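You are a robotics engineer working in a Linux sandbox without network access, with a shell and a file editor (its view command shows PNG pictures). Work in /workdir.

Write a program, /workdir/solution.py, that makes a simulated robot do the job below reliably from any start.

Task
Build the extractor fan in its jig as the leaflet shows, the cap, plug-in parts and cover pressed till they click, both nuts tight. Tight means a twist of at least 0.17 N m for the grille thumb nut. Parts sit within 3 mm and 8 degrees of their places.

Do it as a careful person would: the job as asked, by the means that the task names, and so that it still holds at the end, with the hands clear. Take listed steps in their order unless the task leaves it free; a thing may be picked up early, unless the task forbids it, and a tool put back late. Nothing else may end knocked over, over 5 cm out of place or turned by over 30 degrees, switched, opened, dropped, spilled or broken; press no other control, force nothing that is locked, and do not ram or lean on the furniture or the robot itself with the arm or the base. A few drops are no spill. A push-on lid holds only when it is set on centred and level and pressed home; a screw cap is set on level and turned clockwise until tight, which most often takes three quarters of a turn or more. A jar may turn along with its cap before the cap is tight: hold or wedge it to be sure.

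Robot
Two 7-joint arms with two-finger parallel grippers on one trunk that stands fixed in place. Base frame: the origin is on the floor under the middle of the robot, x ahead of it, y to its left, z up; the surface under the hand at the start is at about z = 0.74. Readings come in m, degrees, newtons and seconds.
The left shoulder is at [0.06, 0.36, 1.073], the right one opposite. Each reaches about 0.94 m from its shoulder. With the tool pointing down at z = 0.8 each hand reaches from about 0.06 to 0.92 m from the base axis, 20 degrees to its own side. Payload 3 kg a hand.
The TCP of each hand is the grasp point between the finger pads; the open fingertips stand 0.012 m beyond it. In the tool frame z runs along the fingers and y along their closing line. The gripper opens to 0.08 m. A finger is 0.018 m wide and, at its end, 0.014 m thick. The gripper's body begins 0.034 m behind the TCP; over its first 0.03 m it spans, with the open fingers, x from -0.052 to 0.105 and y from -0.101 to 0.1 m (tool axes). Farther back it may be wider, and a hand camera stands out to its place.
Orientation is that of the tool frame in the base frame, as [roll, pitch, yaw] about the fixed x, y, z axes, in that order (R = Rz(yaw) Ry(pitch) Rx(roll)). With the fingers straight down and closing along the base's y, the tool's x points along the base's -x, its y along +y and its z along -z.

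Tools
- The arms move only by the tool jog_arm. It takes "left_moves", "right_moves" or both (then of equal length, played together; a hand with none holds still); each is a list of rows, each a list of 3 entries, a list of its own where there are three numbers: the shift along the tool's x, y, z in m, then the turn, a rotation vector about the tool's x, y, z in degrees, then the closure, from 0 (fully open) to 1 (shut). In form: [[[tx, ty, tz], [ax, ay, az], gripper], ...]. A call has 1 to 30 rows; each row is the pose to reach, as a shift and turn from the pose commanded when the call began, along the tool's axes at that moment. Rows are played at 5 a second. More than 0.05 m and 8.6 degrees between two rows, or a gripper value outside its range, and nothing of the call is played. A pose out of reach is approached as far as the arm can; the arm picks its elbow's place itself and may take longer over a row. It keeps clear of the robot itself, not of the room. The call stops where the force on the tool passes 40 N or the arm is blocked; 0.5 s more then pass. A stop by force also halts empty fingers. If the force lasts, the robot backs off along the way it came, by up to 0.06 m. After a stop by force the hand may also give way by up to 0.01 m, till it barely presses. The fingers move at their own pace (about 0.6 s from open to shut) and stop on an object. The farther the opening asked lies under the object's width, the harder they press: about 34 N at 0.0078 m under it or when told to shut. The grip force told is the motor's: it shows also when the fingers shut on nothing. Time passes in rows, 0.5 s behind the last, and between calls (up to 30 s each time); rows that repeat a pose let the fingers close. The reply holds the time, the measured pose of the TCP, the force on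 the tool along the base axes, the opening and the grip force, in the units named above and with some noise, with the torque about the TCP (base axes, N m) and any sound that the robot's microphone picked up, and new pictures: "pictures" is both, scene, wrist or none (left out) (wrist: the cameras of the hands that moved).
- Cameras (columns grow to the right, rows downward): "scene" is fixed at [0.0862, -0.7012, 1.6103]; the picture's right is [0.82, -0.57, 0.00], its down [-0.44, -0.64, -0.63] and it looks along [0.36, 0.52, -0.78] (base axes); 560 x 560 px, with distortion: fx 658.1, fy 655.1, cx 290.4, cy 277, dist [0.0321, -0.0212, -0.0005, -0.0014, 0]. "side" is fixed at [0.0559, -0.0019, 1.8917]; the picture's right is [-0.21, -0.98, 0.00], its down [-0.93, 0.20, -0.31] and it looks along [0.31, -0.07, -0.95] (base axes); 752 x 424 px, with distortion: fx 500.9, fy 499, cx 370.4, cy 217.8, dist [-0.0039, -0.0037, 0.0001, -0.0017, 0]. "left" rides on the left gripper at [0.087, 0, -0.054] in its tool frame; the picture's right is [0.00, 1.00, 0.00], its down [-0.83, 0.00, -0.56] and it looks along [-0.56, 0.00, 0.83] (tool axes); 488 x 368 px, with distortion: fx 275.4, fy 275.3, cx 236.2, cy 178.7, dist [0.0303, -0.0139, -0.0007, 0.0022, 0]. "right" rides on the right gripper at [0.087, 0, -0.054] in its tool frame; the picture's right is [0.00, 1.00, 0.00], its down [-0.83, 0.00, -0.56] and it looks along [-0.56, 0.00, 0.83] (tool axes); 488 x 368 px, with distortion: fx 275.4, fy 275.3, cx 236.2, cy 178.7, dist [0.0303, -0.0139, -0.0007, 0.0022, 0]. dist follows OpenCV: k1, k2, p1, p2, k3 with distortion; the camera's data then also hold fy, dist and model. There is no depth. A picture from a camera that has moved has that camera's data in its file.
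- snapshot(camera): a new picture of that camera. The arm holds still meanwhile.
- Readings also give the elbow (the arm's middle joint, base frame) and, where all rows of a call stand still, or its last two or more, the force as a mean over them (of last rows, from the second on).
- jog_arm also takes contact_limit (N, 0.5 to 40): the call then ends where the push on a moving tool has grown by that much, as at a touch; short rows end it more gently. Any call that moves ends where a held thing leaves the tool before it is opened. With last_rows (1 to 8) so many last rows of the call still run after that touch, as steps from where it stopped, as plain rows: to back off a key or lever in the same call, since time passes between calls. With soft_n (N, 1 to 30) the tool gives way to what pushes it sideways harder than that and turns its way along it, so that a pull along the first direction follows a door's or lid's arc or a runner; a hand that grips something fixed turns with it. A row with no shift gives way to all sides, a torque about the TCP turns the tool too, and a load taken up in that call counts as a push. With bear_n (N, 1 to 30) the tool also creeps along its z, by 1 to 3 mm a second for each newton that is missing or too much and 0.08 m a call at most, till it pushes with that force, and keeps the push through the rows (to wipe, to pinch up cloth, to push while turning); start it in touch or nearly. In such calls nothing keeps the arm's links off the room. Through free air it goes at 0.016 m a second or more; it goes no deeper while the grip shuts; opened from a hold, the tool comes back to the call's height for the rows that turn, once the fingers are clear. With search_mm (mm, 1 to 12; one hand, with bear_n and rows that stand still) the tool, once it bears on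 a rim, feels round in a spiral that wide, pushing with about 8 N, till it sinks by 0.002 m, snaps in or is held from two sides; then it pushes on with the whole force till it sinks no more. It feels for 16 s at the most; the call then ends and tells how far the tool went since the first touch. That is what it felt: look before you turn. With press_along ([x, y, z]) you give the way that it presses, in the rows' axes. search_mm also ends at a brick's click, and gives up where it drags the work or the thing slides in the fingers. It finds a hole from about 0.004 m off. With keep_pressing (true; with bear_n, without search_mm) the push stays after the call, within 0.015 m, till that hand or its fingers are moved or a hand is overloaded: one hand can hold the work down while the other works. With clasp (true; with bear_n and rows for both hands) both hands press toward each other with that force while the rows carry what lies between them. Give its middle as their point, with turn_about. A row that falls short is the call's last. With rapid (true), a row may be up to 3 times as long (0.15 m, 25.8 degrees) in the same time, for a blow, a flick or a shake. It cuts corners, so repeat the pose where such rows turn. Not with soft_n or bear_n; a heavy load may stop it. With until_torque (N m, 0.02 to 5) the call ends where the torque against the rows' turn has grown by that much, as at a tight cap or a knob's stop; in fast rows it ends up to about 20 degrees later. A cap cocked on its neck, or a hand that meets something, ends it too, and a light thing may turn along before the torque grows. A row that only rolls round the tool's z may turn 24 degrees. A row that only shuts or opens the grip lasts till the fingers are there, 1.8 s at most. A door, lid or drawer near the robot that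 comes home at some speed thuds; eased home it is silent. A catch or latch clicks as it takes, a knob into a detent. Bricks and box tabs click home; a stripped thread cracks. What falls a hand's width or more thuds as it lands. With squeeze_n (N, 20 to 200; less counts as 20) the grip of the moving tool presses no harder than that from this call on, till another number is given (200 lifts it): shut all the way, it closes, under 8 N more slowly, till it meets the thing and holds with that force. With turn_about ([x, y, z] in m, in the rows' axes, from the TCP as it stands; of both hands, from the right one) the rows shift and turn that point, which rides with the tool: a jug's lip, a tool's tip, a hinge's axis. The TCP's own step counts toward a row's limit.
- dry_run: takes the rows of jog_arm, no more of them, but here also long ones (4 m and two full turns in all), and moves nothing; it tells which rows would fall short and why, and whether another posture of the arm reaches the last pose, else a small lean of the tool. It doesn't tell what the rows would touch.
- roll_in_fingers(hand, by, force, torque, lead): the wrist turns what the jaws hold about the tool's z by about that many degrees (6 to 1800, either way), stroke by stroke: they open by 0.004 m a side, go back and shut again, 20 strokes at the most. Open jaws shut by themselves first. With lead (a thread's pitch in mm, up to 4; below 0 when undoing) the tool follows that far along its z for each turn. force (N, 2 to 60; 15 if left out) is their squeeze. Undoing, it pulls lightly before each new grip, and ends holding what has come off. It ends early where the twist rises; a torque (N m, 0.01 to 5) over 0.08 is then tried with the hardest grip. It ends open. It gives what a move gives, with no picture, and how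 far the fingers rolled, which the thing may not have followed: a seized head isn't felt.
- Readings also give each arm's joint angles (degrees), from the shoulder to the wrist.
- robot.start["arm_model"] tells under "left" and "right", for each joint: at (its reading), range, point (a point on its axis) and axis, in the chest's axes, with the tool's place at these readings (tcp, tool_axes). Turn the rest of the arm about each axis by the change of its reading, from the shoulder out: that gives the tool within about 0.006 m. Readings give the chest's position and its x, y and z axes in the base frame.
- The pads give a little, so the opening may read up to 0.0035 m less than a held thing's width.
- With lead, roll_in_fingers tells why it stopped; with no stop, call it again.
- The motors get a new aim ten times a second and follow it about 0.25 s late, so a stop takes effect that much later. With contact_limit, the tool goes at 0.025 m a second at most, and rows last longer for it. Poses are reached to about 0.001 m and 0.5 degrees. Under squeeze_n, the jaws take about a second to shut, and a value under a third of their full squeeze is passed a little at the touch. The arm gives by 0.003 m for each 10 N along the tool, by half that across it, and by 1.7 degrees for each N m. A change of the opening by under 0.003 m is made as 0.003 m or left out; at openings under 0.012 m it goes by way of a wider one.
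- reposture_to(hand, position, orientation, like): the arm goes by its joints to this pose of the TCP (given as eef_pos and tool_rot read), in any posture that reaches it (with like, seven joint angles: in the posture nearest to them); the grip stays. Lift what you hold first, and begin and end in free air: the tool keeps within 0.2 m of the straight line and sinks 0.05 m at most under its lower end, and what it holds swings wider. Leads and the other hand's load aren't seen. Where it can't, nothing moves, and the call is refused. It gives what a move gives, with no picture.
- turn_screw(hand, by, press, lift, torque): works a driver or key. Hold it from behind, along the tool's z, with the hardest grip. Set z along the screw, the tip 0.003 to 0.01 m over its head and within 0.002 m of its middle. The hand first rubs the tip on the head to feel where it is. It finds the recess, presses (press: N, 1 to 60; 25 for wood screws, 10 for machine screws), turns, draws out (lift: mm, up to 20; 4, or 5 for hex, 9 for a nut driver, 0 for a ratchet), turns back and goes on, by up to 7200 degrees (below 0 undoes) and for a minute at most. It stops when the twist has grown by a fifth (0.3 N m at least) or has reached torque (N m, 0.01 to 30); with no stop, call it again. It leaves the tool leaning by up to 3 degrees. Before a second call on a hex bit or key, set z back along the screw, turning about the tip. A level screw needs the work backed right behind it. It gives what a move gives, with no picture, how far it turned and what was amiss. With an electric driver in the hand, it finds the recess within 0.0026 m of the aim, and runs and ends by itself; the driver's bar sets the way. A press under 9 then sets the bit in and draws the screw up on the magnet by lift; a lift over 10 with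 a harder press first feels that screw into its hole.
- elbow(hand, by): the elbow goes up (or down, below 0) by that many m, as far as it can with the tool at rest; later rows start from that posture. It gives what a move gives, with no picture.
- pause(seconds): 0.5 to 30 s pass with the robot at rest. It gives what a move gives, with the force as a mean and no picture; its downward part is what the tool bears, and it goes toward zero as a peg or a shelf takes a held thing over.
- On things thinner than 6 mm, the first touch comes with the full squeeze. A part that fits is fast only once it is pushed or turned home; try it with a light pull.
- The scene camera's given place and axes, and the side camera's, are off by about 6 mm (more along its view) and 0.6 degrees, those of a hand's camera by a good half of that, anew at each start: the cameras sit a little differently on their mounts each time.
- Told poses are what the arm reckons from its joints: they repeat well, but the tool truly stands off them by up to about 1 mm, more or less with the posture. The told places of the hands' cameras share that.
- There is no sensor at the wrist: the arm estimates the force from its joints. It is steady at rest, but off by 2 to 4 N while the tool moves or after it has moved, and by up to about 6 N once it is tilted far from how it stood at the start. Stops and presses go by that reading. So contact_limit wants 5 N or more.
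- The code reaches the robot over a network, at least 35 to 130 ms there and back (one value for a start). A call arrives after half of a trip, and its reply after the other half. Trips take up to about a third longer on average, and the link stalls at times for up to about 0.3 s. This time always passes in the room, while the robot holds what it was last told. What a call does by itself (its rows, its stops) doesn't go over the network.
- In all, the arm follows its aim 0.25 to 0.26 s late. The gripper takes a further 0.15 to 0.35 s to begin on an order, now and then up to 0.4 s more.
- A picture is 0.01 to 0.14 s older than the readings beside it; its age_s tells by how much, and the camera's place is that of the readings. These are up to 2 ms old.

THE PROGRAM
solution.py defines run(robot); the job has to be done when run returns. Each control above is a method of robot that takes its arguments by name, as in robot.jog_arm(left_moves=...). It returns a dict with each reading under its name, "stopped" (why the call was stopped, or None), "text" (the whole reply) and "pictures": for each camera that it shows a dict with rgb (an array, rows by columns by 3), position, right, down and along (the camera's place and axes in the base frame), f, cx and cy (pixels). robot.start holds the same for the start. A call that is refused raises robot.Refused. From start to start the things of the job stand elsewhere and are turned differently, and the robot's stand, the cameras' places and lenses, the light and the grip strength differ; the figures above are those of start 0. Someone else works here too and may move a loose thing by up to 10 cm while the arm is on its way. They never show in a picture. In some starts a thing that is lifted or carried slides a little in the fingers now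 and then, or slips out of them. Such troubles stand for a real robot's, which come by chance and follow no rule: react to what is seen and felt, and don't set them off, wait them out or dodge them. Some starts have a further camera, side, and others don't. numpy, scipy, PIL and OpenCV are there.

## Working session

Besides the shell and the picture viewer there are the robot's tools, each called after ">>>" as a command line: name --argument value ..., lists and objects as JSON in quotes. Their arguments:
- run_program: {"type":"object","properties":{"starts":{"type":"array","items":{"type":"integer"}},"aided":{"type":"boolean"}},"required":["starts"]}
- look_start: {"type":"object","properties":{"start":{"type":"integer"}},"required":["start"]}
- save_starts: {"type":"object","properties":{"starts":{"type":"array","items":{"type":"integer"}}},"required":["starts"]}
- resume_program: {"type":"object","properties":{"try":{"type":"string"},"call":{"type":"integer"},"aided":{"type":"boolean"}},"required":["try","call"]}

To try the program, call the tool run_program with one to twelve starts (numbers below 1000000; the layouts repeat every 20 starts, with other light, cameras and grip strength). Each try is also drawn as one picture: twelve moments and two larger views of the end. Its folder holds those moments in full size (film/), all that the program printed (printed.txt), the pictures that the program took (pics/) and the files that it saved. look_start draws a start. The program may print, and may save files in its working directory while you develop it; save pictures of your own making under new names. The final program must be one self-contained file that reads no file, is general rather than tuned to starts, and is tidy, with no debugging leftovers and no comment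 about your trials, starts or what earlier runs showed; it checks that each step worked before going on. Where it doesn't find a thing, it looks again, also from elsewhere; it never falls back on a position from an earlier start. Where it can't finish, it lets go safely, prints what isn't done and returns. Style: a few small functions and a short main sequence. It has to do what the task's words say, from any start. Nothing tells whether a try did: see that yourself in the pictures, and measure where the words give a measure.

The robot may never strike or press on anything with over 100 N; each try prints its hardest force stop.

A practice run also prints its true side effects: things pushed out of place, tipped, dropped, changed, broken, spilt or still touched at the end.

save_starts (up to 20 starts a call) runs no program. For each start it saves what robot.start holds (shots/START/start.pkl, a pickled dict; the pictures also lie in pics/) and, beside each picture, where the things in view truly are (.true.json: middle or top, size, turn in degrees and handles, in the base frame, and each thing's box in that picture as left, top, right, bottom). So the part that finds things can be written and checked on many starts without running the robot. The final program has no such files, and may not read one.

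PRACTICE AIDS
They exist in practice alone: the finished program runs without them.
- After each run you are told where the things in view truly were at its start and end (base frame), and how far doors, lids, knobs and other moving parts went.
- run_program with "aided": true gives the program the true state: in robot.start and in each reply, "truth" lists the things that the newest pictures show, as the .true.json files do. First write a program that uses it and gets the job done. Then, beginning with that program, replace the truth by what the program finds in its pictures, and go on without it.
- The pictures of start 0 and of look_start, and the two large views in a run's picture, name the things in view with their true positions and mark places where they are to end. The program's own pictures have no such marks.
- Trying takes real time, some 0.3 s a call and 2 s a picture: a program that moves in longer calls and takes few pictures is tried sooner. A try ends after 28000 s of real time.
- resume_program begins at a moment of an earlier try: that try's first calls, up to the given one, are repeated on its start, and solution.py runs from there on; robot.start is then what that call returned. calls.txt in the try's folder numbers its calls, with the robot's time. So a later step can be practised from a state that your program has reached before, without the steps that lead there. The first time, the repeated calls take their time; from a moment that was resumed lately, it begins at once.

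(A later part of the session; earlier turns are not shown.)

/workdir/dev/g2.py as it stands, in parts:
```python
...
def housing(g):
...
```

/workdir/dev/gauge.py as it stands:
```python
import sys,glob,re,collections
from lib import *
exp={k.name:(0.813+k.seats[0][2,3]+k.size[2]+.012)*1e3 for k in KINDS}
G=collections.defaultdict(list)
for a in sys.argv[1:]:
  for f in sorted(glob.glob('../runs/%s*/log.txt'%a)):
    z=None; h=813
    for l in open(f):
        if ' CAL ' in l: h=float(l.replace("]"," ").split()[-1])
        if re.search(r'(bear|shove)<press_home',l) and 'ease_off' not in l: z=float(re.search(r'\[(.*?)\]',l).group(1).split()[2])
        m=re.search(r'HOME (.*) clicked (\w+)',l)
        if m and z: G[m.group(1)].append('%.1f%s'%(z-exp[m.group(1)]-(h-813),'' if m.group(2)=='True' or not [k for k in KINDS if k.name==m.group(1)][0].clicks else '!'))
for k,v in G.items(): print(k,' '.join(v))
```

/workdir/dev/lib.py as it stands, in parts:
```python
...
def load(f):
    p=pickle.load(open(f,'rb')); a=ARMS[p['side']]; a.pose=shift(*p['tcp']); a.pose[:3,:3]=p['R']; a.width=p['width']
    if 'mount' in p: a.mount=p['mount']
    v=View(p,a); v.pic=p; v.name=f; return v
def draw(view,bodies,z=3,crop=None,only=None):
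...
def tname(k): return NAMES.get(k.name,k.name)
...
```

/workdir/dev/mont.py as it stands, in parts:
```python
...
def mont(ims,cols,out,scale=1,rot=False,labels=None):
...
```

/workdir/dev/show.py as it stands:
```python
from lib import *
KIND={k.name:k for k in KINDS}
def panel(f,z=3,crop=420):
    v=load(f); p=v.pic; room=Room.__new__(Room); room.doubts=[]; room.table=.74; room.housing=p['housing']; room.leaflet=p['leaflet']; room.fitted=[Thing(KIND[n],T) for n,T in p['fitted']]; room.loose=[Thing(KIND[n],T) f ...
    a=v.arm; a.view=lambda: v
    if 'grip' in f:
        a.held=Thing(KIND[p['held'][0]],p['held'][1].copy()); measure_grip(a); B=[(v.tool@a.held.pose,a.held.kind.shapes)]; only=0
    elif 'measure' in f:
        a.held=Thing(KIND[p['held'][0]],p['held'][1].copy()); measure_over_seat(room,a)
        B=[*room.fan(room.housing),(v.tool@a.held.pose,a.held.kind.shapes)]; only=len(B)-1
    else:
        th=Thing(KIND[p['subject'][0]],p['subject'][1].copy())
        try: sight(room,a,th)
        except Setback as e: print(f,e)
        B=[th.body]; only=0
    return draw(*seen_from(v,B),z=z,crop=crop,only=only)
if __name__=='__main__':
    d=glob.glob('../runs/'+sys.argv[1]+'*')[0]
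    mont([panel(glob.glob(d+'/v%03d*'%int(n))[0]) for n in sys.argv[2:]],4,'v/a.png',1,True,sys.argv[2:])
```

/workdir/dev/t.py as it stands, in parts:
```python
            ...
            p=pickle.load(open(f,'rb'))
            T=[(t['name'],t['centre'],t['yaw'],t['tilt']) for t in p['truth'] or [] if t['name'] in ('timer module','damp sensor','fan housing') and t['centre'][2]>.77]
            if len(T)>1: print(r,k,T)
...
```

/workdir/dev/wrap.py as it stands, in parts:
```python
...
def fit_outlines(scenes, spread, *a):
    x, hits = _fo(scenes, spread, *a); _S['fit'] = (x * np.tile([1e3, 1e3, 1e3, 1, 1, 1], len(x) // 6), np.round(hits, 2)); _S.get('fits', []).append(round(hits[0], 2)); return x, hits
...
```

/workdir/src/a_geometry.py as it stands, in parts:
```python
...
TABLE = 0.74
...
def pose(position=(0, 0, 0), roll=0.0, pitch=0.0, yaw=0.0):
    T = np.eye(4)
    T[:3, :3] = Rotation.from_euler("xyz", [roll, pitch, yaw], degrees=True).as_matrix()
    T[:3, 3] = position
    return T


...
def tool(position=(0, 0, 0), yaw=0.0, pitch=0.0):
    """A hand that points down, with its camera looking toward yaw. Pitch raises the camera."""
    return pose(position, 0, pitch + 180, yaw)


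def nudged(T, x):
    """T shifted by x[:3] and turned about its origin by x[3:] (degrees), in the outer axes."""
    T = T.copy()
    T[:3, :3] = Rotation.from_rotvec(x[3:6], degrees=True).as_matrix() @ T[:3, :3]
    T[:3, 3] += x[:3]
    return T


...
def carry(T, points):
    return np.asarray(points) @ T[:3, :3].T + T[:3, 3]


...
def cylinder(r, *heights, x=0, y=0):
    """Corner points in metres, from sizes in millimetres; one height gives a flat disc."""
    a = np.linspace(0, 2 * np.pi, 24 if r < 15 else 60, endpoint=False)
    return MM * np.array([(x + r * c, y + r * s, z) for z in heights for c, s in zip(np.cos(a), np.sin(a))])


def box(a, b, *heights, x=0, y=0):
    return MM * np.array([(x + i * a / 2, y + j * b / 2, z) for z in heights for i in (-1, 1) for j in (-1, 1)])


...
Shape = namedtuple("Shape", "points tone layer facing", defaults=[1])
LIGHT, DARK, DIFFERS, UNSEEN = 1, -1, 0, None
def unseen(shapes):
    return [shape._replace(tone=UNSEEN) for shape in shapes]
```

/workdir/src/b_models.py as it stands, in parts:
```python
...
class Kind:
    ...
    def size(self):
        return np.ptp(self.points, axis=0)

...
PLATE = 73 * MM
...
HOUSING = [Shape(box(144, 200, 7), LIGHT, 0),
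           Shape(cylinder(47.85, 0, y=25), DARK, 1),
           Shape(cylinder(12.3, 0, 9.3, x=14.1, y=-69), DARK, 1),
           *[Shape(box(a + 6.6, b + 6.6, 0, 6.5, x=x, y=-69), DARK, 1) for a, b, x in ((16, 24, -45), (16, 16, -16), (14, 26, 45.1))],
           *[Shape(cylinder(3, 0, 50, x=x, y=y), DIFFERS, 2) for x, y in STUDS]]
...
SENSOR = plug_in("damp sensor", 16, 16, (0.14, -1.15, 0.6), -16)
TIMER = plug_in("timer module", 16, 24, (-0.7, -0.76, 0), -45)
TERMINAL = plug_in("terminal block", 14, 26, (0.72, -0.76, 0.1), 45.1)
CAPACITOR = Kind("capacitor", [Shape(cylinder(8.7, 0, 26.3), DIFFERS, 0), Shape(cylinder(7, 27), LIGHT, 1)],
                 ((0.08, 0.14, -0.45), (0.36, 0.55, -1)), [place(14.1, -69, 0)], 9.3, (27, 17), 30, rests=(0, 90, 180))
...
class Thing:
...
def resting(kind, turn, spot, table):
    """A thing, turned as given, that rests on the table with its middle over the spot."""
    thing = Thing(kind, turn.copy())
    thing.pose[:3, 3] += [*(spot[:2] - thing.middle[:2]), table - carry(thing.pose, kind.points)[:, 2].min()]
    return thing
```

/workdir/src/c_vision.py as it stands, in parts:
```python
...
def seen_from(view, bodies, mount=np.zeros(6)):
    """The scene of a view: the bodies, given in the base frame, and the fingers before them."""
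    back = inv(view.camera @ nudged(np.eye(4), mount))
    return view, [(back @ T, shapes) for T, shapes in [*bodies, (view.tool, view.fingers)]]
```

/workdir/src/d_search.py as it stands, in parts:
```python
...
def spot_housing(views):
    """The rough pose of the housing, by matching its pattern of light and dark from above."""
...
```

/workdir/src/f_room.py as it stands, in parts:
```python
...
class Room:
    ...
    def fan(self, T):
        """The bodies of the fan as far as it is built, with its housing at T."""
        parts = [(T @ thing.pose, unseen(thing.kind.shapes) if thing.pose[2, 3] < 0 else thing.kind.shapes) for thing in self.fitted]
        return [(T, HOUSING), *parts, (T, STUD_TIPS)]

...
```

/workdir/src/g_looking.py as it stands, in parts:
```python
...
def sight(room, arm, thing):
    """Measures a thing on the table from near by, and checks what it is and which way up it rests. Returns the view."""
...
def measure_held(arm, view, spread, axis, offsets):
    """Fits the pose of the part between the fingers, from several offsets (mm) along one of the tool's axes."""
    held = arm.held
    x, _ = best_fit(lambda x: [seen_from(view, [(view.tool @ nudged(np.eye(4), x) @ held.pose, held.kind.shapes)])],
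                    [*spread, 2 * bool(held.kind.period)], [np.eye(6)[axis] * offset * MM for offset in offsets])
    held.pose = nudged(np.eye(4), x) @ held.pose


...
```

```bash
cd /workdir; for r in 026_start110 026_start112 026_start113 026_start114 027_start120 027_start122 027_start126; do echo $r; grep " CAL " runs/$r/log.txt | sed 's/array//g; s/  */ /g' | cut -c1-170;  (cd dev; python gauge.py $r | tr '\n' ';' | sed 's/[a-z]//g; s/  */ /g'); echo; done
```

```text
026_start110
 52.0 CAL right 6 (([-1.66, 0.94, 0.02, 0. , 0. , 0.06, 0.56, 0.3 , 2.58, -0.13, 0.05, 0.02]), ([0.96, 0. ])) [545.34 -0.06 813.02]
 52.0 CAL left 6 (([ 0.3 , 0.81, 0.02, 0. , 0. , -0.04, -0.51, -0.52, 1.63, 0. , 0.16, -0.04]), ([0.96, 0. ])) [545.63 0.75 813.04]
 72.3 CAL left 6 (([-0.24, -0.02, -0.28, 0. , 0. , -0.03, -0.7 , -0.56, 0.32, -0.06, 0.07, 0.02]), ([0.95, 0. ])) [545.39 0.74 812.76]
 102.0 CAL right 6 (([-0.07, -0.95, 0.44, 0. , 0. , 0.14, -0.97, -0.04, -0.23, -0.02, 0.2 , -0.09]), ([0.93, 0. ])) [545.33 -0.21 813.2 ]
 -0.1; 0.1; 0.1; -0.5; 0.2; 0.0; -0.2; -0.3; 0.1 -0.1; -0.2; 0.0 -0.3;
026_start112
 49.5 CAL right 6 (([-2.53, -0.76, 0.04, 0. , 0. , 0.08, 0.79, -0.79, 1.51, -0.08, -0.06, -0.06]), ([0.94, 0. ])) [544.47 -49.76 813.04]
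 49.5 CAL left 6 (([ 1.7 , -1.53, -0.07, 0. , 0. , 0.05, -1.12, 1.22, -3.68, 0.13, 0.07, 0.05]), ([0.96, 0. ])) [546.16 -51.29 812.97]
 77.8 CAL left 6 (([-1.11, 0.48, -0.68, 0. , 0. , -0.31, 1.42, -0.09, 0.3 , 0.08, -0.35, 0.26]), ([0.89, 0. ])) [545.06 -50.81 812.29]
 104.6 CAL right 6 (([-0.66, 0.9 , 0.25, 0. , 0. , 0.05, -0.37, -0.78, 0.26, -0.07, -0.02, 0.13]), ([0.9, 0. ])) [544.4 -49.91 812.54]
 -0.5; 1.0; -0.3; -0.2; 1.3; -0.6; 1.5; -0.7; -0.5 -0.4; 1.8;
026_start113
 51.2 CAL right 6 (([ 3.7 , -1.38, -0.1 , 0. , 0. , 4.05, 1.31, 5.82, -2.02, -0.52, -0.3 , -0.06]), ([0.96, 0. ])) [494.7 -50.38 812.9 ]
 51.2 CAL left 6 (([ 0.63, 0.43, -0.03, 0. , 0. , -0.11, -1.77, -0.56, -3.92, -0.04, -0.36, 0.24]), ([0.96, 0. ])) [495.32 -49.95 812.87]
 72.2 CAL left 6 (([-0.02, 0.61, -1.19, 0. , 0. , 0.37, -1.6 , -0.05, -0.01, 0.09, 0.28, -0.27]), ([0.93, 0. ])) [495.3 -49.34 811.68]
 103.2 CAL right 6 (([-0.76, -1.15, 1.36, 0. , 0. , -0.29, -0.82, 0.22, -0.46, 0.04, 0.09, -0.02]), ([0.92, 0. ])) [494.54 -50.48 813.04]
 0.4; -0.6; 0.7; -0.1; -1.2; -0.7; -1.0; 0.1; -0.8 -0.6; -0.8; 0.5 0.2;
026_start114
 51.7 CAL right 6 (([ 1.54, 3.24, -0. , 0. , 0. , -0.01, -1.26, -1.39, -2.34, -0.19, 0.25, 0.19]), ([0.96, 0. ])) [544.54 50.24 813. ]
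 51.7 CAL left 6 (([-1.62, 0.31, 0.06, 0. , 0. , 0.05, 2.33, 0.87, 7.09, 0.23, 0.11, -0.08]), ([0.96, 0. ])) [542.92 50.55 813.06]
 71.6 CAL left 6 (([ 0.63, 0.1 , -0.48, 0. , 0. , 0.11, -1. , -0.56, 0.45, -0.07, 0.18, -0.09]), ([0.95, 0. ])) [543.55 50.66 812.58]
 100.0 CAL right 6 (([ 1.51, -0.42, 0.44, 0. , 0. , -0.21, 0.3 , 0.09, -0.2 , -0.01, -0.1 , 0.08]), ([0.93, 0. ])) [545.06 50.23 813.01]
 0.2; 0.1; 0.4; 0.2; -0.3; -0.1; -0.0; -0.0; 0.2 0.4; -0.2; 0.1 0.2;
027_start120
 58.6 CAL right 6 (([-1.19, -1.51, 0.1 , 0. , 0. , 0.06, 0.61, -3.37, 4.73, 0. , 0.44, -0.02]), ([0.97, 0. ])) [493.81 -50.51 813.1 ]
 58.6 CAL left 6 (([ 1.27, 0.9 , -0.06, 0. , 0. , -0.03, 2.32, 0.25, -5.38, -0.39, -0.21, 0.47]), ([0.98, 0. ])) [495.08 -49.61 813.04]
 80.2 CAL left 6 (([-0.05, 0.09, -0.4 , 0. , 0. , -0.2 , -0.43, 0.29, -0.16, 0.07, 0.03, 0.19]), ([0.94, 0. ])) [495.03 -49.51 812.64]
 112.2 CAL right 6 (([-0.86, -1.24, 0.74, 0. , 0. , -0.34, 1.05, -0.18, -0.61, -0.04, -0.3 , 0.45]), ([0.93, 0. ])) [494.17 -50.75 813.38]
 -0.2; -0.2; -0.2; -0.8; -0.3; -0.3; -0.8; -0.4; -0.4 -0.8; -0.9; -0.6 -0.4;
027_start122
 57.7 CAL right 6 (([-1.93, -2.3 , -0.06, 0. , 0. , 0.22, -0.09, 3.16, -1.28, -0.1 , 0.35, -0.17]), ([0.96, 0. ])) [493.07 48.7 812.94]
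 57.7 CAL left 6 (([ 1.91, 2.25, -0. , 0. , 0. , -0.3 , -1.94, -0.34, -1.25, -0. , -0.35, -0.08]), ([0.96, 0. ])) [494.98 50.95 812.94]
 79.8 CAL left 6 (([ 0.45, -0.15, -0.45, 0. , 0. , -0.06, -0.67, -0.29, 0.43, -0.02, 0.05, 0.11]), ([0.94, 0. ])) [495.43 50.8 812.49]
 111.5 CAL right 6 (([-1.6 , -1.75, 2.79, 0. , 0. , -0.03, 0.95, 1.55, -3.15, 0.14, -0.23, 0.25]), ([0.91, 0. ])) [493.83 49.05 815.27]
 -1.7; -1.6; -15.9!; -1.8!; -2.0; -2.6; -2.3; -1.9; -1.7 -1.8; -2.2; -2.4;
027_start126
 54.7 CAL right 6 (([-0.42, 0.28, -0.05, 0. , 0. , 0.06, 0.22, 1.38, -2.82, 0.12, -0.22, 0.22]), ([0.96, 0. ])) [594.58 -0.72 812.95]
 54.7 CAL left 6 (([ 1.3 , 0.16, -0.03, 0. , 0. , -0.13, 2.57, 1.2 , -1.02, 0.25, 0.04, -0.11]), ([0.94, 0. ])) [595.88 -0.56 812.93]
 75.6 CAL left 6 (([ 0.16, 0.03, -0.49, 0. , 0. , -0.15, -0.16, -0.95, -0.11, -0.05, -0.04, 0.07]), ([0.92, 0. ])) [596.03 -0.52 812.44]
 107.2 CAL right 6 (([-1.31, -0.13, 0.82, 0. , 0. , 0.1 , -0.9 , -0.7 , -0.02, -0.12, 0.09, 0.15]), ([0.93, 0. ])) [594.72 -0.65 813.26]
 0.1; 0.3; 0.3; 0.3; -0.6; 0.3; -0.3; -0.4; 0.1 0.0; -0.1; -0.2 -0.4;
```

```bash
cd /workdir/dev; cat > d28.py <<'E'
# replay of calibration + in-hand measurement; errors along the tool's axes, relative to the housing
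from show import *
import multiprocessing as mp, collections
cv2.setNumThreads(1)
G=sight.__globals__
def cal(room,arm,views,zs):
    x, hits = fit_outlines(lambda x: [seen_from(view, [(nudged(room.housing, x), HOUSING)], x[6:]) for view in views],
                           [0.004, 0.004, zs, 0, 0, 2, 0.003, 0.003, 0.007, 0.3, 0.3, 0.3], (14, 10, 7, 5, 3, 2, 2))
    room.housing, arm.mount = nudged(room.housing, x), arm.mount @ nudged(np.eye(4), x[6:])
def calib(d,mode):
    F=sorted(glob.glob(d+'/v*.pkl')); arms={s:types.SimpleNamespace(mount=np.eye(4),side=s) for s in ('right','left')}
    def ld(f):
        v=load(f); v.arm=arms[v.pic['side']]; return v
    k=min(i for i,f in enumerate(F) if 'round_housing' in f); far=[ld(f) for f in F[k-12:k]]; near=[ld(f) for f in F[k:k+12] if 'round_housing' in f]
    room=Room.__new__(Room); room.housing=spot_housing(far)
    for a in arms.values(): cal(room,a,[v for v in far if v.arm is a],0.0007 if mode=='old' else 0)
    for a in list(arms.values())[::-1]: cal(room,a,[v for v in (near+far*(mode=='joint')) if v.arm is a],0.0007 if mode=='old' else 0)
    return room.housing,{s:a.mount for s,a in arms.items()}
def one(a):
    d,mode=a
    try: return calib(d,mode)
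    except Exception as e: print(d,e)
if __name__=='__main__':
    D=sorted(d for a in ('026','027') for d in glob.glob('../runs/%s*'%a)); J=[(d,m) for d in D for m in ('old','fix','joint')]
    with mp.Pool(2) as p: R=p.map(one,J)
    pickle.dump(dict(zip(J,R)),open('v/cals.pkl','wb'))
E
cat > d29.py <<'E'
from show import *
import multiprocessing as mp, collections
cv2.setNumThreads(1)
C=pickle.load(open('v/cals.pkl','rb'))
OPT={}
def replay(a):
    d,mode,opt=a; H,M=C[d,mode]; F=sorted(glob.glob(d+'/v*.pkl')); out=[]
    room=Room.__new__(Room); room.housing=H.copy(); room.table=(H[2,3]-PLATE+TABLE)/2
    for f,g in zip(F,F[1:]):
        if 'measure_grip' in f and 'over_seat' in g:
            v=load(f); p=v.pic; arm=v.arm; arm.mount=M[p['side']]; kind=KIND[p['held'][0]]
            if opt.get('kinds') and kind.name not in opt['kinds']: continue
            th=Thing(kind,v.tool@p['held'][1]); th=resting(kind,th.pose,th.middle,room.table); arm.held=Thing(kind,inv(v.tool)@th.pose)
            def err(v,part):
                c=[t for t in v.pic['truth'] if t['name']==tname(kind)]
                if not c: return np.full(3,np.nan)
                t=min(c,key=lambda t:norm(part-t['centre'])); return (part-t['centre'])*1e3 if t['tilt']<5 and norm(part-t['centre'])<.01 else np.full(3,np.nan)
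            measure_held(arm,v,[0.001,0.0003,0,0,0],0,(0,3,-3,6,-6))
            e0=v.tool[:3,:3].T@err(v,Thing(kind,v.tool@arm.held.pose).middle)
            v=load(g); arm.mount=M[p['side']]; room.fitted=[Thing(KIND[n],T) for n,T in v.pic['fitted']]
            measure_held(arm,v,opt['spread'],2,(0,3,6,-3))
            part = v.tool @ arm.held.pose, unseen(kind.shapes)
            x,_=fit_outlines(lambda x:[seen_from(v,[*room.fan(nudged(room.housing,x)),part])],[0.001,0.001,opt['hz'],0,0,0.5]); room.housing=nudged(room.housing,x)
            P=Thing(kind,v.tool@arm.held.pose); e1=err(v,P.middle); foot=(P.pose[:3,3]-P.middle+[0,0,kind.size[2]/2])*1e3
            h=[t for t in v.pic['truth'] if t['name']=='fan housing']
            eh=(room.housing[:3,3]-h[0]['centre'])*1e3*[1,1,0] if h else np.full(3,np.nan)
            R=v.tool[:3,:3].T; out.append((d[8:],g.split('/v')[-1][:3],kind.name,*e0[:2],*R@(e1+foot-eh),*(R@eh)[:2]))
    return out
def test(mode,detail=None,**opt):
    with mp.Pool(2) as p: R=sum(p.map(replay,[(d,mode,opt) for d,m in C if m==mode and C[d,m]]),[])
    print('==',mode,opt)
    for k in dict.fromkeys(r[2] for r in R):
        A=np.array([r[3:] for r in R if r[2]==k]); 
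        print('%-15s'%k,len(A),'grip x %5.2f+-%.2f'%(np.nanmean(A[:,0]),np.nanstd(A[:,0])),'| rel x %5.2f+-%.2f max %.1f y %5.2f+-%.2f z %5.2f+-%.2f'%(np.nanmean(A[:,2]),np.nanstd(A[:,2]),np.nanmax(np.abs(A[:,2])),np.nanmean(A[:,3]),np.nanstd(A[:,3]),np.nanmean(A[:,4]),np.nanstd(A[:,4])),'| hous x %5.2f+-%.2f'%(np.nanmean(A[:,5]),np.nanstd(A[:,5])))
    if detail:
        for r in R:
            if abs(r[5])>detail or abs(r[6])>detail or abs(r[7])>2.5: print(r[:3],np.array(r[3:]).round(1))
    return R
if __name__=='__main__':
    test('old',spread=[0.0003,0.0002,0.002,0.2,1],hz=0.0003)
    test('fix',spread=[0,0.0002,0.002,0,0],hz=0)
    test('joint',spread=[0,0.0002,0.002,0,0],hz=0,detail=1.8)
E
export OMP_NUM_THREADS=1; time python d28.py; time python d29.py
```

```text
== old {'spread': [0.0003, 0.0002, 0.002, 0.2, 1], 'hz': 0.0003}
motor           18 grip x  0.79+-0.76 | rel x  1.18+-1.00 max 4.4 y  0.16+-0.40 z -0.45+-1.64 | hous x  0.05+-0.61
impeller        18 grip x  0.59+-1.23 | rel x -0.13+-1.25 max 3.1 y  0.03+-0.49 z -0.42+-0.57 | hous x  0.21+-0.66
shaft cap       18 grip x  0.03+-0.78 | rel x  0.03+-0.98 max 2.0 y  0.27+-0.65 z -0.07+-0.48 | hous x  0.18+-0.60
damp sensor     17 grip x -0.94+-0.85 | rel x -1.60+-1.08 max 3.3 y  0.01+-0.68 z -0.05+-0.90 | hous x  0.52+-0.77
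timer module    16 grip x -0.32+-1.14 | rel x -0.80+-0.86 max 2.6 y  0.04+-0.55 z -0.24+-0.57 | hous x  0.28+-0.64
terminal block  16 grip x -1.42+-0.60 | rel x -1.41+-0.76 max 2.7 y -0.21+-0.64 z  0.17+-0.63 | hous x  0.15+-0.72
capacitor       14 grip x -0.69+-1.15 | rel x -0.30+-1.27 max 3.2 y -0.12+-0.49 z -0.30+-0.58 | hous x -0.13+-0.50
wiring cover    16 grip x  0.04+-0.84 | rel x -0.07+-0.59 max 1.5 y -0.23+-0.52 z -0.41+-1.72 | hous x  0.17+-0.47
spacer          32 grip x -0.37+-0.84 | rel x -0.47+-0.82 max 2.4 y -0.04+-0.53 z -0.11+-0.57 | hous x -0.23+-0.76
grille          16 grip x -0.25+-0.74 | rel x -0.31+-0.39 max 1.0 y  0.10+-0.56 z -0.18+-0.49 | hous x  0.04+-0.69
thumb nut       30 grip x -0.38+-0.64 | rel x -0.46+-0.73 max 1.7 y -0.31+-0.60 z -0.65+-1.80 | hous x -0.07+-0.59
== fix {'spread': [0, 0.0002, 0.002, 0, 0], 'hz': 0}
motor           18 grip x  0.72+-0.98 | rel x  0.82+-0.77 max 1.7 y  0.05+-0.51 z  0.06+-0.68 | hous x -0.00+-0.67
impeller        18 grip x  0.07+-0.67 | rel x -0.16+-0.77 max 1.9 y  0.08+-0.50 z -0.38+-0.57 | hous x  0.14+-0.70
shaft cap       18 grip x  0.06+-0.77 | rel x  0.09+-0.68 max 1.4 y  0.21+-0.66 z  0.00+-0.42 | hous x  0.16+-0.64
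damp sensor     17 grip x -1.16+-0.57 | rel x -1.65+-0.78 max 2.7 y  0.03+-0.74 z  0.05+-0.77 | hous x  0.32+-0.81
timer module    16 grip x -0.72+-0.77 | rel x -0.77+-0.71 max 2.7 y  0.06+-0.59 z -0.23+-0.51 | hous x -0.03+-0.77
terminal block  16 grip x -1.53+-0.84 | rel x -1.45+-0.67 max 2.6 y -0.28+-0.64 z  0.36+-0.64 | hous x -0.01+-0.79
capacitor       14 grip x -1.15+-0.65 | rel x -0.88+-0.97 max 3.2 y -0.07+-0.46 z -0.17+-0.58 | hous x -0.06+-0.73
wiring cover    16 grip x  0.34+-0.30 | rel x  0.29+-0.66 max 1.6 y -0.13+-0.64 z -0.15+-0.82 | hous x  0.10+-0.50
spacer          32 grip x -0.56+-0.72 | rel x -0.51+-0.87 max 2.7 y -0.09+-0.54 z -0.04+-0.48 | hous x -0.29+-0.77
grille          16 grip x -0.60+-0.76 | rel x -0.52+-0.70 max 1.6 y  0.10+-0.68 z -0.50+-0.56 | hous x  0.02+-0.69
thumb nut       30 grip x -0.46+-0.48 | rel x -0.23+-0.71 max 1.6 y -0.35+-0.61 z -0.45+-1.88 | hous x -0.11+-0.60
== joint {'spread': [0, 0.0002, 0.002, 0, 0], 'hz': 0}
motor           18 grip x  0.77+-0.91 | rel x  0.84+-0.76 max 1.8 y  0.09+-0.51 z -0.04+-0.88 | hous x  0.02+-0.58
impeller        18 grip x  0.20+-0.66 | rel x -0.04+-0.68 max 1.5 y  0.10+-0.53 z -0.40+-0.52 | hous x  0.13+-0.61
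shaft cap       18 grip x  0.08+-0.79 | rel x  0.13+-0.69 max 1.4 y  0.25+-0.64 z  0.01+-0.43 | hous x  0.14+-0.58
damp sensor     17 grip x -0.99+-0.83 | rel x -1.52+-0.75 max 2.7 y -0.01+-0.72 z -0.04+-0.77 | hous x  0.37+-0.73
timer module    16 grip x -0.67+-0.76 | rel x -0.73+-0.71 max 2.1 y  0.07+-0.58 z -0.23+-0.51 | hous x -0.01+-0.74
terminal block  16 grip x -1.47+-0.78 | rel x -1.47+-0.58 max 2.6 y -0.22+-0.66 z  0.35+-0.64 | hous x  0.07+-0.84
capacitor       14 grip x -1.10+-0.55 | rel x -0.86+-1.06 max 3.4 y -0.06+-0.46 z -0.15+-0.58 | hous x -0.03+-0.77
wiring cover    16 grip x  0.19+-0.68 | rel x  0.03+-0.81 max 2.2 y -0.17+-0.65 z  0.34+-1.61 | hous x  0.21+-0.54
spacer          32 grip x -0.50+-0.70 | rel x -0.46+-0.86 max 2.5 y -0.08+-0.49 z -0.04+-0.49 | hous x -0.27+-0.74
grille          16 grip x -0.53+-0.77 | rel x -0.43+-0.71 max 1.7 y  0.07+-0.67 z -0.57+-0.61 | hous x  0.01+-0.70
thumb nut       30 grip x -0.43+-0.49 | rel x -0.21+-0.70 max 1.7 y -0.34+-0.58 z -0.45+-1.87 | hous x -0.10+-0.57
('026_start113', '045', 'damp sensor') [-0.5 -0.5 -2.2  0.   0.4  0.9 -0.3]
('026_start113', '085', 'spacer') [-0.8  0.8 -2.  -0.5  0.7  0.8  0.4]
('026_start114', '040', 'damp sensor') [-0.5 -0.2 -2.7  0.1  1.1  1.   0.4]
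('026_start116', '059', 'terminal block') [-1.9 -0.8 -2.  -1.   1.2  0.3  0.2]
('026_start119', '038', 'damp sensor') [-1.9 -0.7 -2.7  1.4  1.5  1.  -1.6]
('026_start119', '078', 'wiring cover') [-2.2 -0.3 -2.2 -0.8  5.8  0.4  0.7]
('027_start120', '106', 'timer module') [-1.6 -0.2 -2.   1.1 -0.   0.5 -0.8]
('027_start120', '127', 'terminal block') [-0.3  1.  -1.9  0.8 -0.2  1.1 -0.8]
('027_start121', '119', 'damp sensor') [-1.1  0.2 -2.1  0.4  0.7  0.6  0.4]
('027_start121', '124', 'timer module') [-1.7 -0.7 -2.1 -0.1  0.4  0.4  0.8]
('027_start122', '150', 'terminal block') [-0.3  1.4 -2.1  0.5  0.9  2.   0.1]
('027_start122', '155', 'capacitor') [-1.1  0.7 -3.4 -0.3  0.2  2.2  0.9]
('027_start123', '133', 'damp sensor') [-1.1  0.4 -2.1 -0.   0.2  1.   0.3]
('027_start123', '186', 'capacitor') [-1.5  0.3 -2.3 -0.5 -0.   0.5  0.7]
('027_start124', '117', 'terminal block') [-1.8  0.3 -2.2 -0.9  1.1  0.6  0.7]
('027_start124', '214', 'thumb nut') [-1.5 -0.4 -0.4 -1.4 -9.9  0.2  0.6]
('027_start125', '158', 'terminal block') [-1.  -0.3 -2.6 -1.1  1.3  0.5  0.4]
('027_start126', '042', 'motor') [-0.1  0.3  1.8  0.  -0.2 -1.4 -0.4]
('027_start127', '182', 'spacer') [-1.2  1.2 -2.5 -0.1  0.7  1.2  0.7]
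real	0m43.986s
user	1m21.431s
sys	0m2.213s

real	0m38.253s
user	1m8.253s
sys	0m0.295s
```

```bash
cd /workdir/dev; cat > t.py <<'E'
from d29 import *
out=[];L=[]
for d,n in (('026_start116',59),('027_start125',158),('026_start119',38),('027_start127',98),('027_start120',106),('027_start123',186)):
    d='../runs/'+d; H,M=C[d,'joint']
    v=load(glob.glob(d+'/v%03d*'%(n-1))[0]); p=v.pic; arm=v.arm; arm.mount=M[p['side']]; kind=KIND[p['held'][0]]
    th=Thing(kind,v.tool@p['held'][1]); th=resting(kind,th.pose,th.middle,.74); arm.held=Thing(kind,inv(v.tool)@th.pose)
    measure_held(arm,v,[0.001,0.0003,0,0,0],0,(0,3,-3,6,-6))
    out.append(draw(*seen_from(v,[(v.tool@arm.held.pose,kind.shapes)]),z=5,crop=560,only=0)); L.append(d[8:]+kind.name)
    print([t for t in p['truth'] if t['name']==tname(kind)])
mont(out,3,'v/a.png',1,True,L)
E
python t.py
```

```text
[{'name': 'terminal block', 'centre': [0.529, -0.419, 0.752], 'size': [0.026, 0.014, 0.024], 'yaw': -90.0, 'tilt': 0, 'foot_top_z': [0.74, 0.764]}]
[{'name': 'terminal block', 'centre': [0.696, -0.442, 0.752], 'size': [0.026, 0.014, 0.024], 'yaw': 0.0, 'tilt': 0, 'foot_top_z': [0.74, 0.764]}]
[{'name': 'damp sensor', 'centre': [0.505, 0.277, 0.752], 'size': [0.016, 0.016, 0.024], 'yaw': 30.0, 'tilt': 1, 'foot_top_z': [0.74, 0.764]}]
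[{'name': 'damp sensor', 'centre': [0.57, -0.4, 0.752], 'size': [0.016, 0.016, 0.024], 'yaw': 2.0, 'tilt': 0, 'foot_top_z': [0.74, 0.764]}]
[{'name': 'timer module', 'centre': [0.384, 0.203, 0.752], 'size': [0.024, 0.016, 0.024], 'yaw': 59.0, 'tilt': 0, 'foot_top_z': [0.74, 0.764]}]
[{'name': 'capacitor', 'centre': [0.556, -0.041, 0.754], 'size': [0.018, 0.018, 0.027], 'yaw': 53.0, 'tilt': 0, 'foot_top_z': [0.74, 0.767]}]
```

View /workdir/dev/v/a.png

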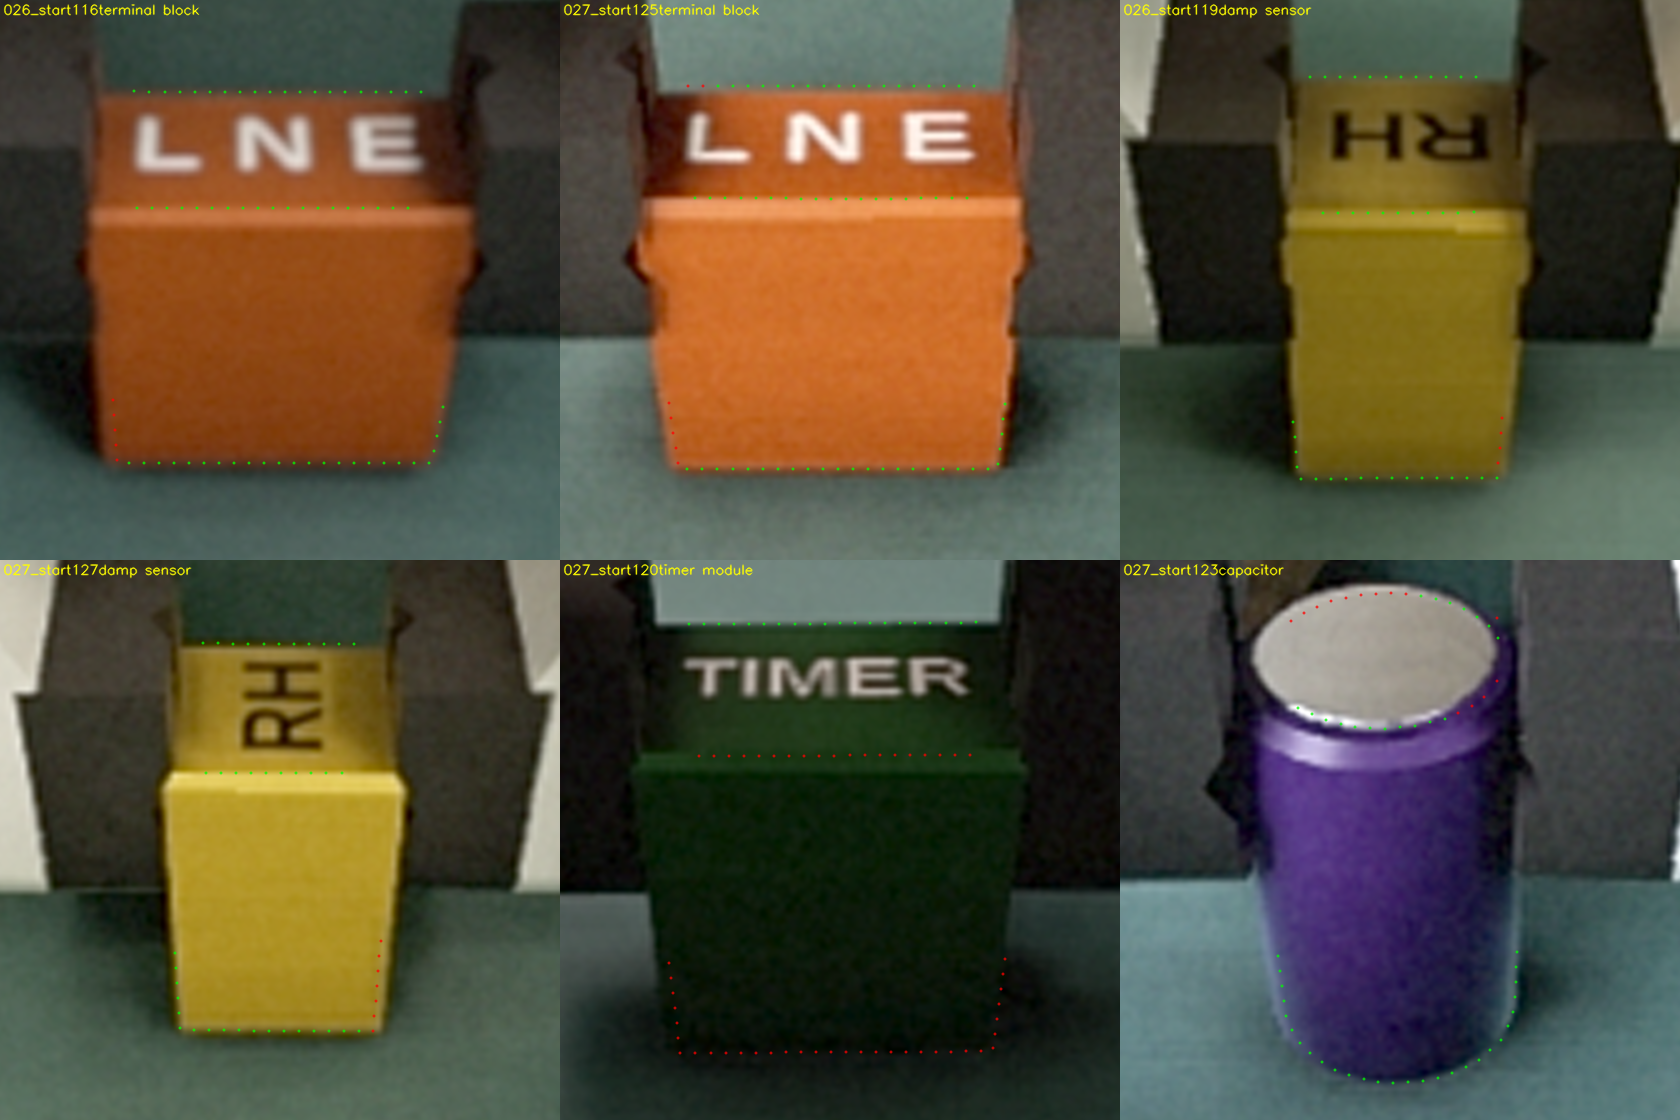

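```bash
cd /workdir/dev; cat > t.py <<'E'
from d29 import *
def setk(k,shapes):
    k.shapes=shapes; k.__dict__.pop('points',None); k.__dict__.pop('size',None)
for c in (0.6,0.8,1.0):
    for k,(d,w) in ((SENSOR,(16,16)),(TIMER,(16,24)),(TERMINAL,(14,26))):
        setk(k,[Shape(np.r_[box(d,w,c,24-c),box(d-2*c,w-2*c,0,24)],DIFFERS,0),Shape(box(d-2*c,w-2*c,24),DIFFERS,1)])
    setk(CAPACITOR,[Shape(np.r_[cylinder(9,c,26.4-c),cylinder(9-c,0,26.4)],DIFFERS,0),Shape(cylinder(7.2,27),LIGHT,1)])
    test('joint',spread=[0,0.0002,0.002,0,0],hz=0,c=c,kinds=['damp sensor','timer module','terminal block','capacitor'])
E
python t.py
```

```text
== joint {'spread': [0, 0.0002, 0.002, 0, 0], 'hz': 0, 'c': 0.6, 'kinds': ['damp sensor', 'timer module', 'terminal block', 'capacitor']}
damp sensor     17 grip x -0.62+-0.48 | rel x -1.15+-0.73 max 2.4 y  0.01+-0.68 z -0.07+-0.71 | hous x  0.37+-0.73
timer module    16 grip x -0.54+-0.93 | rel x -0.60+-0.81 max 2.1 y  0.10+-0.55 z -0.03+-0.45 | hous x -0.01+-0.74
terminal block  16 grip x -1.00+-0.86 | rel x -0.94+-0.56 max 1.9 y -0.19+-0.61 z  0.24+-0.54 | hous x  0.01+-0.84
capacitor       14 grip x -1.08+-0.55 | rel x -0.82+-1.07 max 3.3 y -0.10+-0.46 z -0.17+-0.56 | hous x -0.05+-0.79
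== joint {'spread': [0, 0.0002, 0.002, 0, 0], 'hz': 0, 'c': 0.8, 'kinds': ['damp sensor', 'timer module', 'terminal block', 'capacitor']}
damp sensor     17 grip x -0.51+-0.48 | rel x -1.04+-0.74 max 2.2 y -0.02+-0.72 z  0.00+-0.76 | hous x  0.37+-0.73
timer module    16 grip x -0.52+-1.03 | rel x -0.58+-0.93 max 2.3 y  0.11+-0.55 z  0.08+-0.57 | hous x -0.01+-0.74
terminal block  16 grip x -0.95+-0.80 | rel x -0.88+-0.56 max 1.8 y -0.17+-0.60 z  0.32+-0.54 | hous x  0.00+-0.85
capacitor       14 grip x -1.07+-0.56 | rel x -0.82+-1.08 max 3.3 y -0.08+-0.48 z -0.17+-0.54 | hous x -0.04+-0.79
== joint {'spread': [0, 0.0002, 0.002, 0, 0], 'hz': 0, 'c': 1.0, 'kinds': ['damp sensor', 'timer module', 'terminal block', 'capacitor']}
damp sensor     17 grip x -0.30+-0.47 | rel x -0.83+-0.76 max 2.1 y -0.03+-0.71 z  0.08+-0.94 | hous x  0.37+-0.73
timer module    16 grip x -0.20+-1.18 | rel x -0.26+-1.29 max 2.5 y  0.16+-0.52 z -0.04+-0.86 | hous x -0.01+-0.74
terminal block  16 grip x -0.37+-1.03 | rel x -0.32+-1.00 max 2.0 y -0.15+-0.58 z  0.03+-0.73 | hous x  0.02+-0.87
capacitor       14 grip x -1.08+-0.58 | rel x -0.67+-0.83 max 2.2 y -0.10+-0.49 z -0.17+-0.53 | hous x -0.20+-0.47
```

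```bash
cd /workdir/dev; cat > t.py <<'E'
from d29 import *
def setk(k,shapes):
    k.shapes=shapes; k.__dict__.pop('points',None); k.__dict__.pop('size',None)
for c,var in ((0.9,'sil'),(1.2,'sil'),(0.9,'two'),(1.1,'two')):
    for k,(d,w) in ((SENSOR,(16,16)),(TIMER,(16,24)),(TERMINAL,(14,26))):
        setk(k,[Shape(np.r_[box(d,w,c,24-c),box(d-2*c,w-2*c,0,24)],DIFFERS,0)]+[Shape(box(d,w,24-c),DIFFERS,1),Shape(box(d-2*c,w-2*c,24),DIFFERS,1)]*(var=='two'))
    hz={(0.9,'sil'):(27,7.2),(1.2,'sil'):(27.4,7.2),(0.9,'two'):(27,7.5),(1.1,'two'):(27.4,7.5)}[c,var]
    setk(CAPACITOR,[Shape(np.r_[cylinder(9,1.2,25.4),cylinder(7.8,0,26.6)],DIFFERS,0),Shape(cylinder(hz[1],hz[0]),LIGHT,1)])
    test('joint',spread=[0,0.0002,0.002,0,0],hz=0,c=(c,var,hz),kinds=['damp sensor','timer module','terminal block','capacitor'])
E
python t.py | cut -c1-125
```

```text
== joint {'spread': [0, 0.0002, 0.002, 0, 0], 'hz': 0, 'c': (0.9, 'sil', (27, 7.2)), 'kinds': ['damp sensor', 'timer module',
damp sensor     17 grip x -0.52+-0.50 | rel x -1.05+-0.76 max 2.5 y -0.03+-0.72 z  0.06+-1.29 | hous x  0.37+-0.73
timer module    16 grip x -0.10+-2.31 | rel x -0.16+-1.89 max 6.0 y  0.11+-0.56 z  0.54+-1.73 | hous x -0.01+-0.74
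terminal block  16 grip x -0.97+-0.80 | rel x -0.94+-0.56 max 1.9 y -0.16+-0.63 z  1.41+-2.52 | hous x  0.03+-0.85
capacitor       14 grip x -1.11+-0.59 | rel x -0.65+-0.83 max 2.2 y -0.11+-0.51 z -0.17+-0.52 | hous x -0.25+-0.50
== joint {'spread': [0, 0.0002, 0.002, 0, 0], 'hz': 0, 'c': (1.2, 'sil', (27.4, 7.2)), 'kinds': ['damp sensor', 'timer module
damp sensor     17 grip x -0.35+-0.61 | rel x -0.88+-0.85 max 3.0 y -0.01+-0.71 z -0.16+-1.12 | hous x  0.37+-0.73
timer module    16 grip x -0.01+-2.36 | rel x -0.07+-2.04 max 5.7 y  0.12+-0.53 z  1.40+-2.55 | hous x -0.01+-0.74
terminal block  16 grip x -0.56+-0.94 | rel x -0.53+-0.73 max 1.8 y -0.14+-0.60 z  2.75+-2.84 | hous x  0.03+-0.86
capacitor       14 grip x -0.54+-0.59 | rel x -0.07+-0.85 max 1.9 y -0.10+-0.47 z -0.32+-0.60 | hous x -0.25+-0.49
== joint {'spread': [0, 0.0002, 0.002, 0, 0], 'hz': 0, 'c': (0.9, 'two', (27, 7.5)), 'kinds': ['damp sensor', 'timer module',
damp sensor     17 grip x -0.36+-0.49 | rel x -0.89+-0.73 max 2.2 y -0.01+-0.67 z -0.14+-0.80 | hous x  0.37+-0.73
timer module    16 grip x -0.60+-0.70 | rel x -0.66+-0.82 max 2.3 y  0.12+-0.54 z  0.00+-0.41 | hous x -0.01+-0.74
terminal block  16 grip x -0.76+-0.77 | rel x -0.75+-0.55 max 1.8 y -0.17+-0.60 z -0.11+-0.63 | hous x  0.04+-0.85
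capacitor       14 grip x -1.08+-0.74 | rel x -0.63+-0.96 max 2.5 y -0.07+-0.58 z -0.15+-0.49 | hous x -0.24+-0.50
== joint {'spread': [0, 0.0002, 0.002, 0, 0], 'hz': 0, 'c': (1.1, 'two', (27.4, 7.5)), 'kinds': ['damp sensor', 'timer module
damp sensor     17 grip x -0.33+-0.48 | rel x -0.87+-0.74 max 1.9 y -0.03+-0.72 z -0.30+-0.72 | hous x  0.37+-0.73
timer module    16 grip x -0.76+-0.85 | rel x -0.82+-0.95 max 2.6 y  0.13+-0.53 z -0.10+-0.42 | hous x -0.01+-0.74
terminal block  16 grip x -0.93+-0.95 | rel x -0.90+-0.71 max 2.7 y -0.19+-0.61 z  0.05+-0.50 | hous x  0.04+-0.86
capacitor       14 grip x -0.55+-0.63 | rel x -0.15+-0.87 max 1.9 y -0.04+-0.50 z -0.22+-0.69 | hous x -0.18+-0.49
```

```bash
cd /workdir/dev; cat > t.py <<'E'
from show import *
import collections
S=collections.defaultdict(list)
for d in sorted(glob.glob('../runs/02[4-7]*')):
    seen={}
    for f in sorted(glob.glob(d+'/v*over_seat.pkl')):
        p=pickle.load(open(f,'rb')); T=p['truth'] or []
        h=[t for t in T if t['name']=='fan housing']
        if not h: continue
        for t in T:
            rel=(np.array(t['centre'])-h[0]['centre'])*1e3
            if t['centre'][2]>.79 and t['tilt']<3 and norm(rel[:2])<110 and t['name']!=tname(KIND[p['held'][0]]): seen.setdefault((t['name'],np.sign(rel[0]) if 'spacer' in t['name'] or 'nut' in t['name'] else 0),[]).append(np.r_[carry(pose(yaw=-(h[0]['yaw']+90)*0),rel),h[0]['yaw']])
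    for k,v in seen.items(): S[k].append(np.mean(v,0))
for k,v in S.items(): print(k,len(v),np.mean(v,0),np.std(v,0))
E
python t.py
```

```text
('fan housing', 0) 22 [  0.     0.     0.   -90.04] [0.   0.   0.   0.05]
('fan motor', 0) 22 [ -0.    25.08 -10.   -90.04] [0.24 0.3  0.   0.06]
('fan impeller', 0) 22 [  0.27  24.96   3.   -90.05] [0.45 0.52 0.   0.06]
('shaft cap', 0) 18 [ -0.06  25.09  23.   -90.04] [0.26 0.34 0.   0.06]
('damp sensor', 0) 18 [-16.02 -68.96  17.98 -90.06] [0.2  0.23 0.04 0.08]
('terminal block', 0) 19 [ 45.02 -69.09  17.96 -90.06] [0.24 0.26 0.07 0.09]
('capacitor', 0) 17 [ 13.73 -68.98  19.   -90.06] [0.42 0.28 0.   0.08]
('wiring cover', 0) 19 [  0.03 -69.    22.   -90.06] [0.22 0.   0.   0.09]
('grille spacer', np.float64(1.0)) 18 [ 49.14 -24.21  21.   -90.11] [0.4  0.39 0.   0.16]
('grille spacer', np.float64(-1.0)) 19 [-47.86  73.38  21.6  -90.11] [3.22 3.72 2.53 0.15]
('fan grille', 0) 18 [  0.11  25.17  45.   -90.17] [0.39 0.33 0.   0.24]
('timer module', 0) 18 [-44.98 -68.97  17.97 -90.06] [0.22 0.12 0.06 0.09]
```

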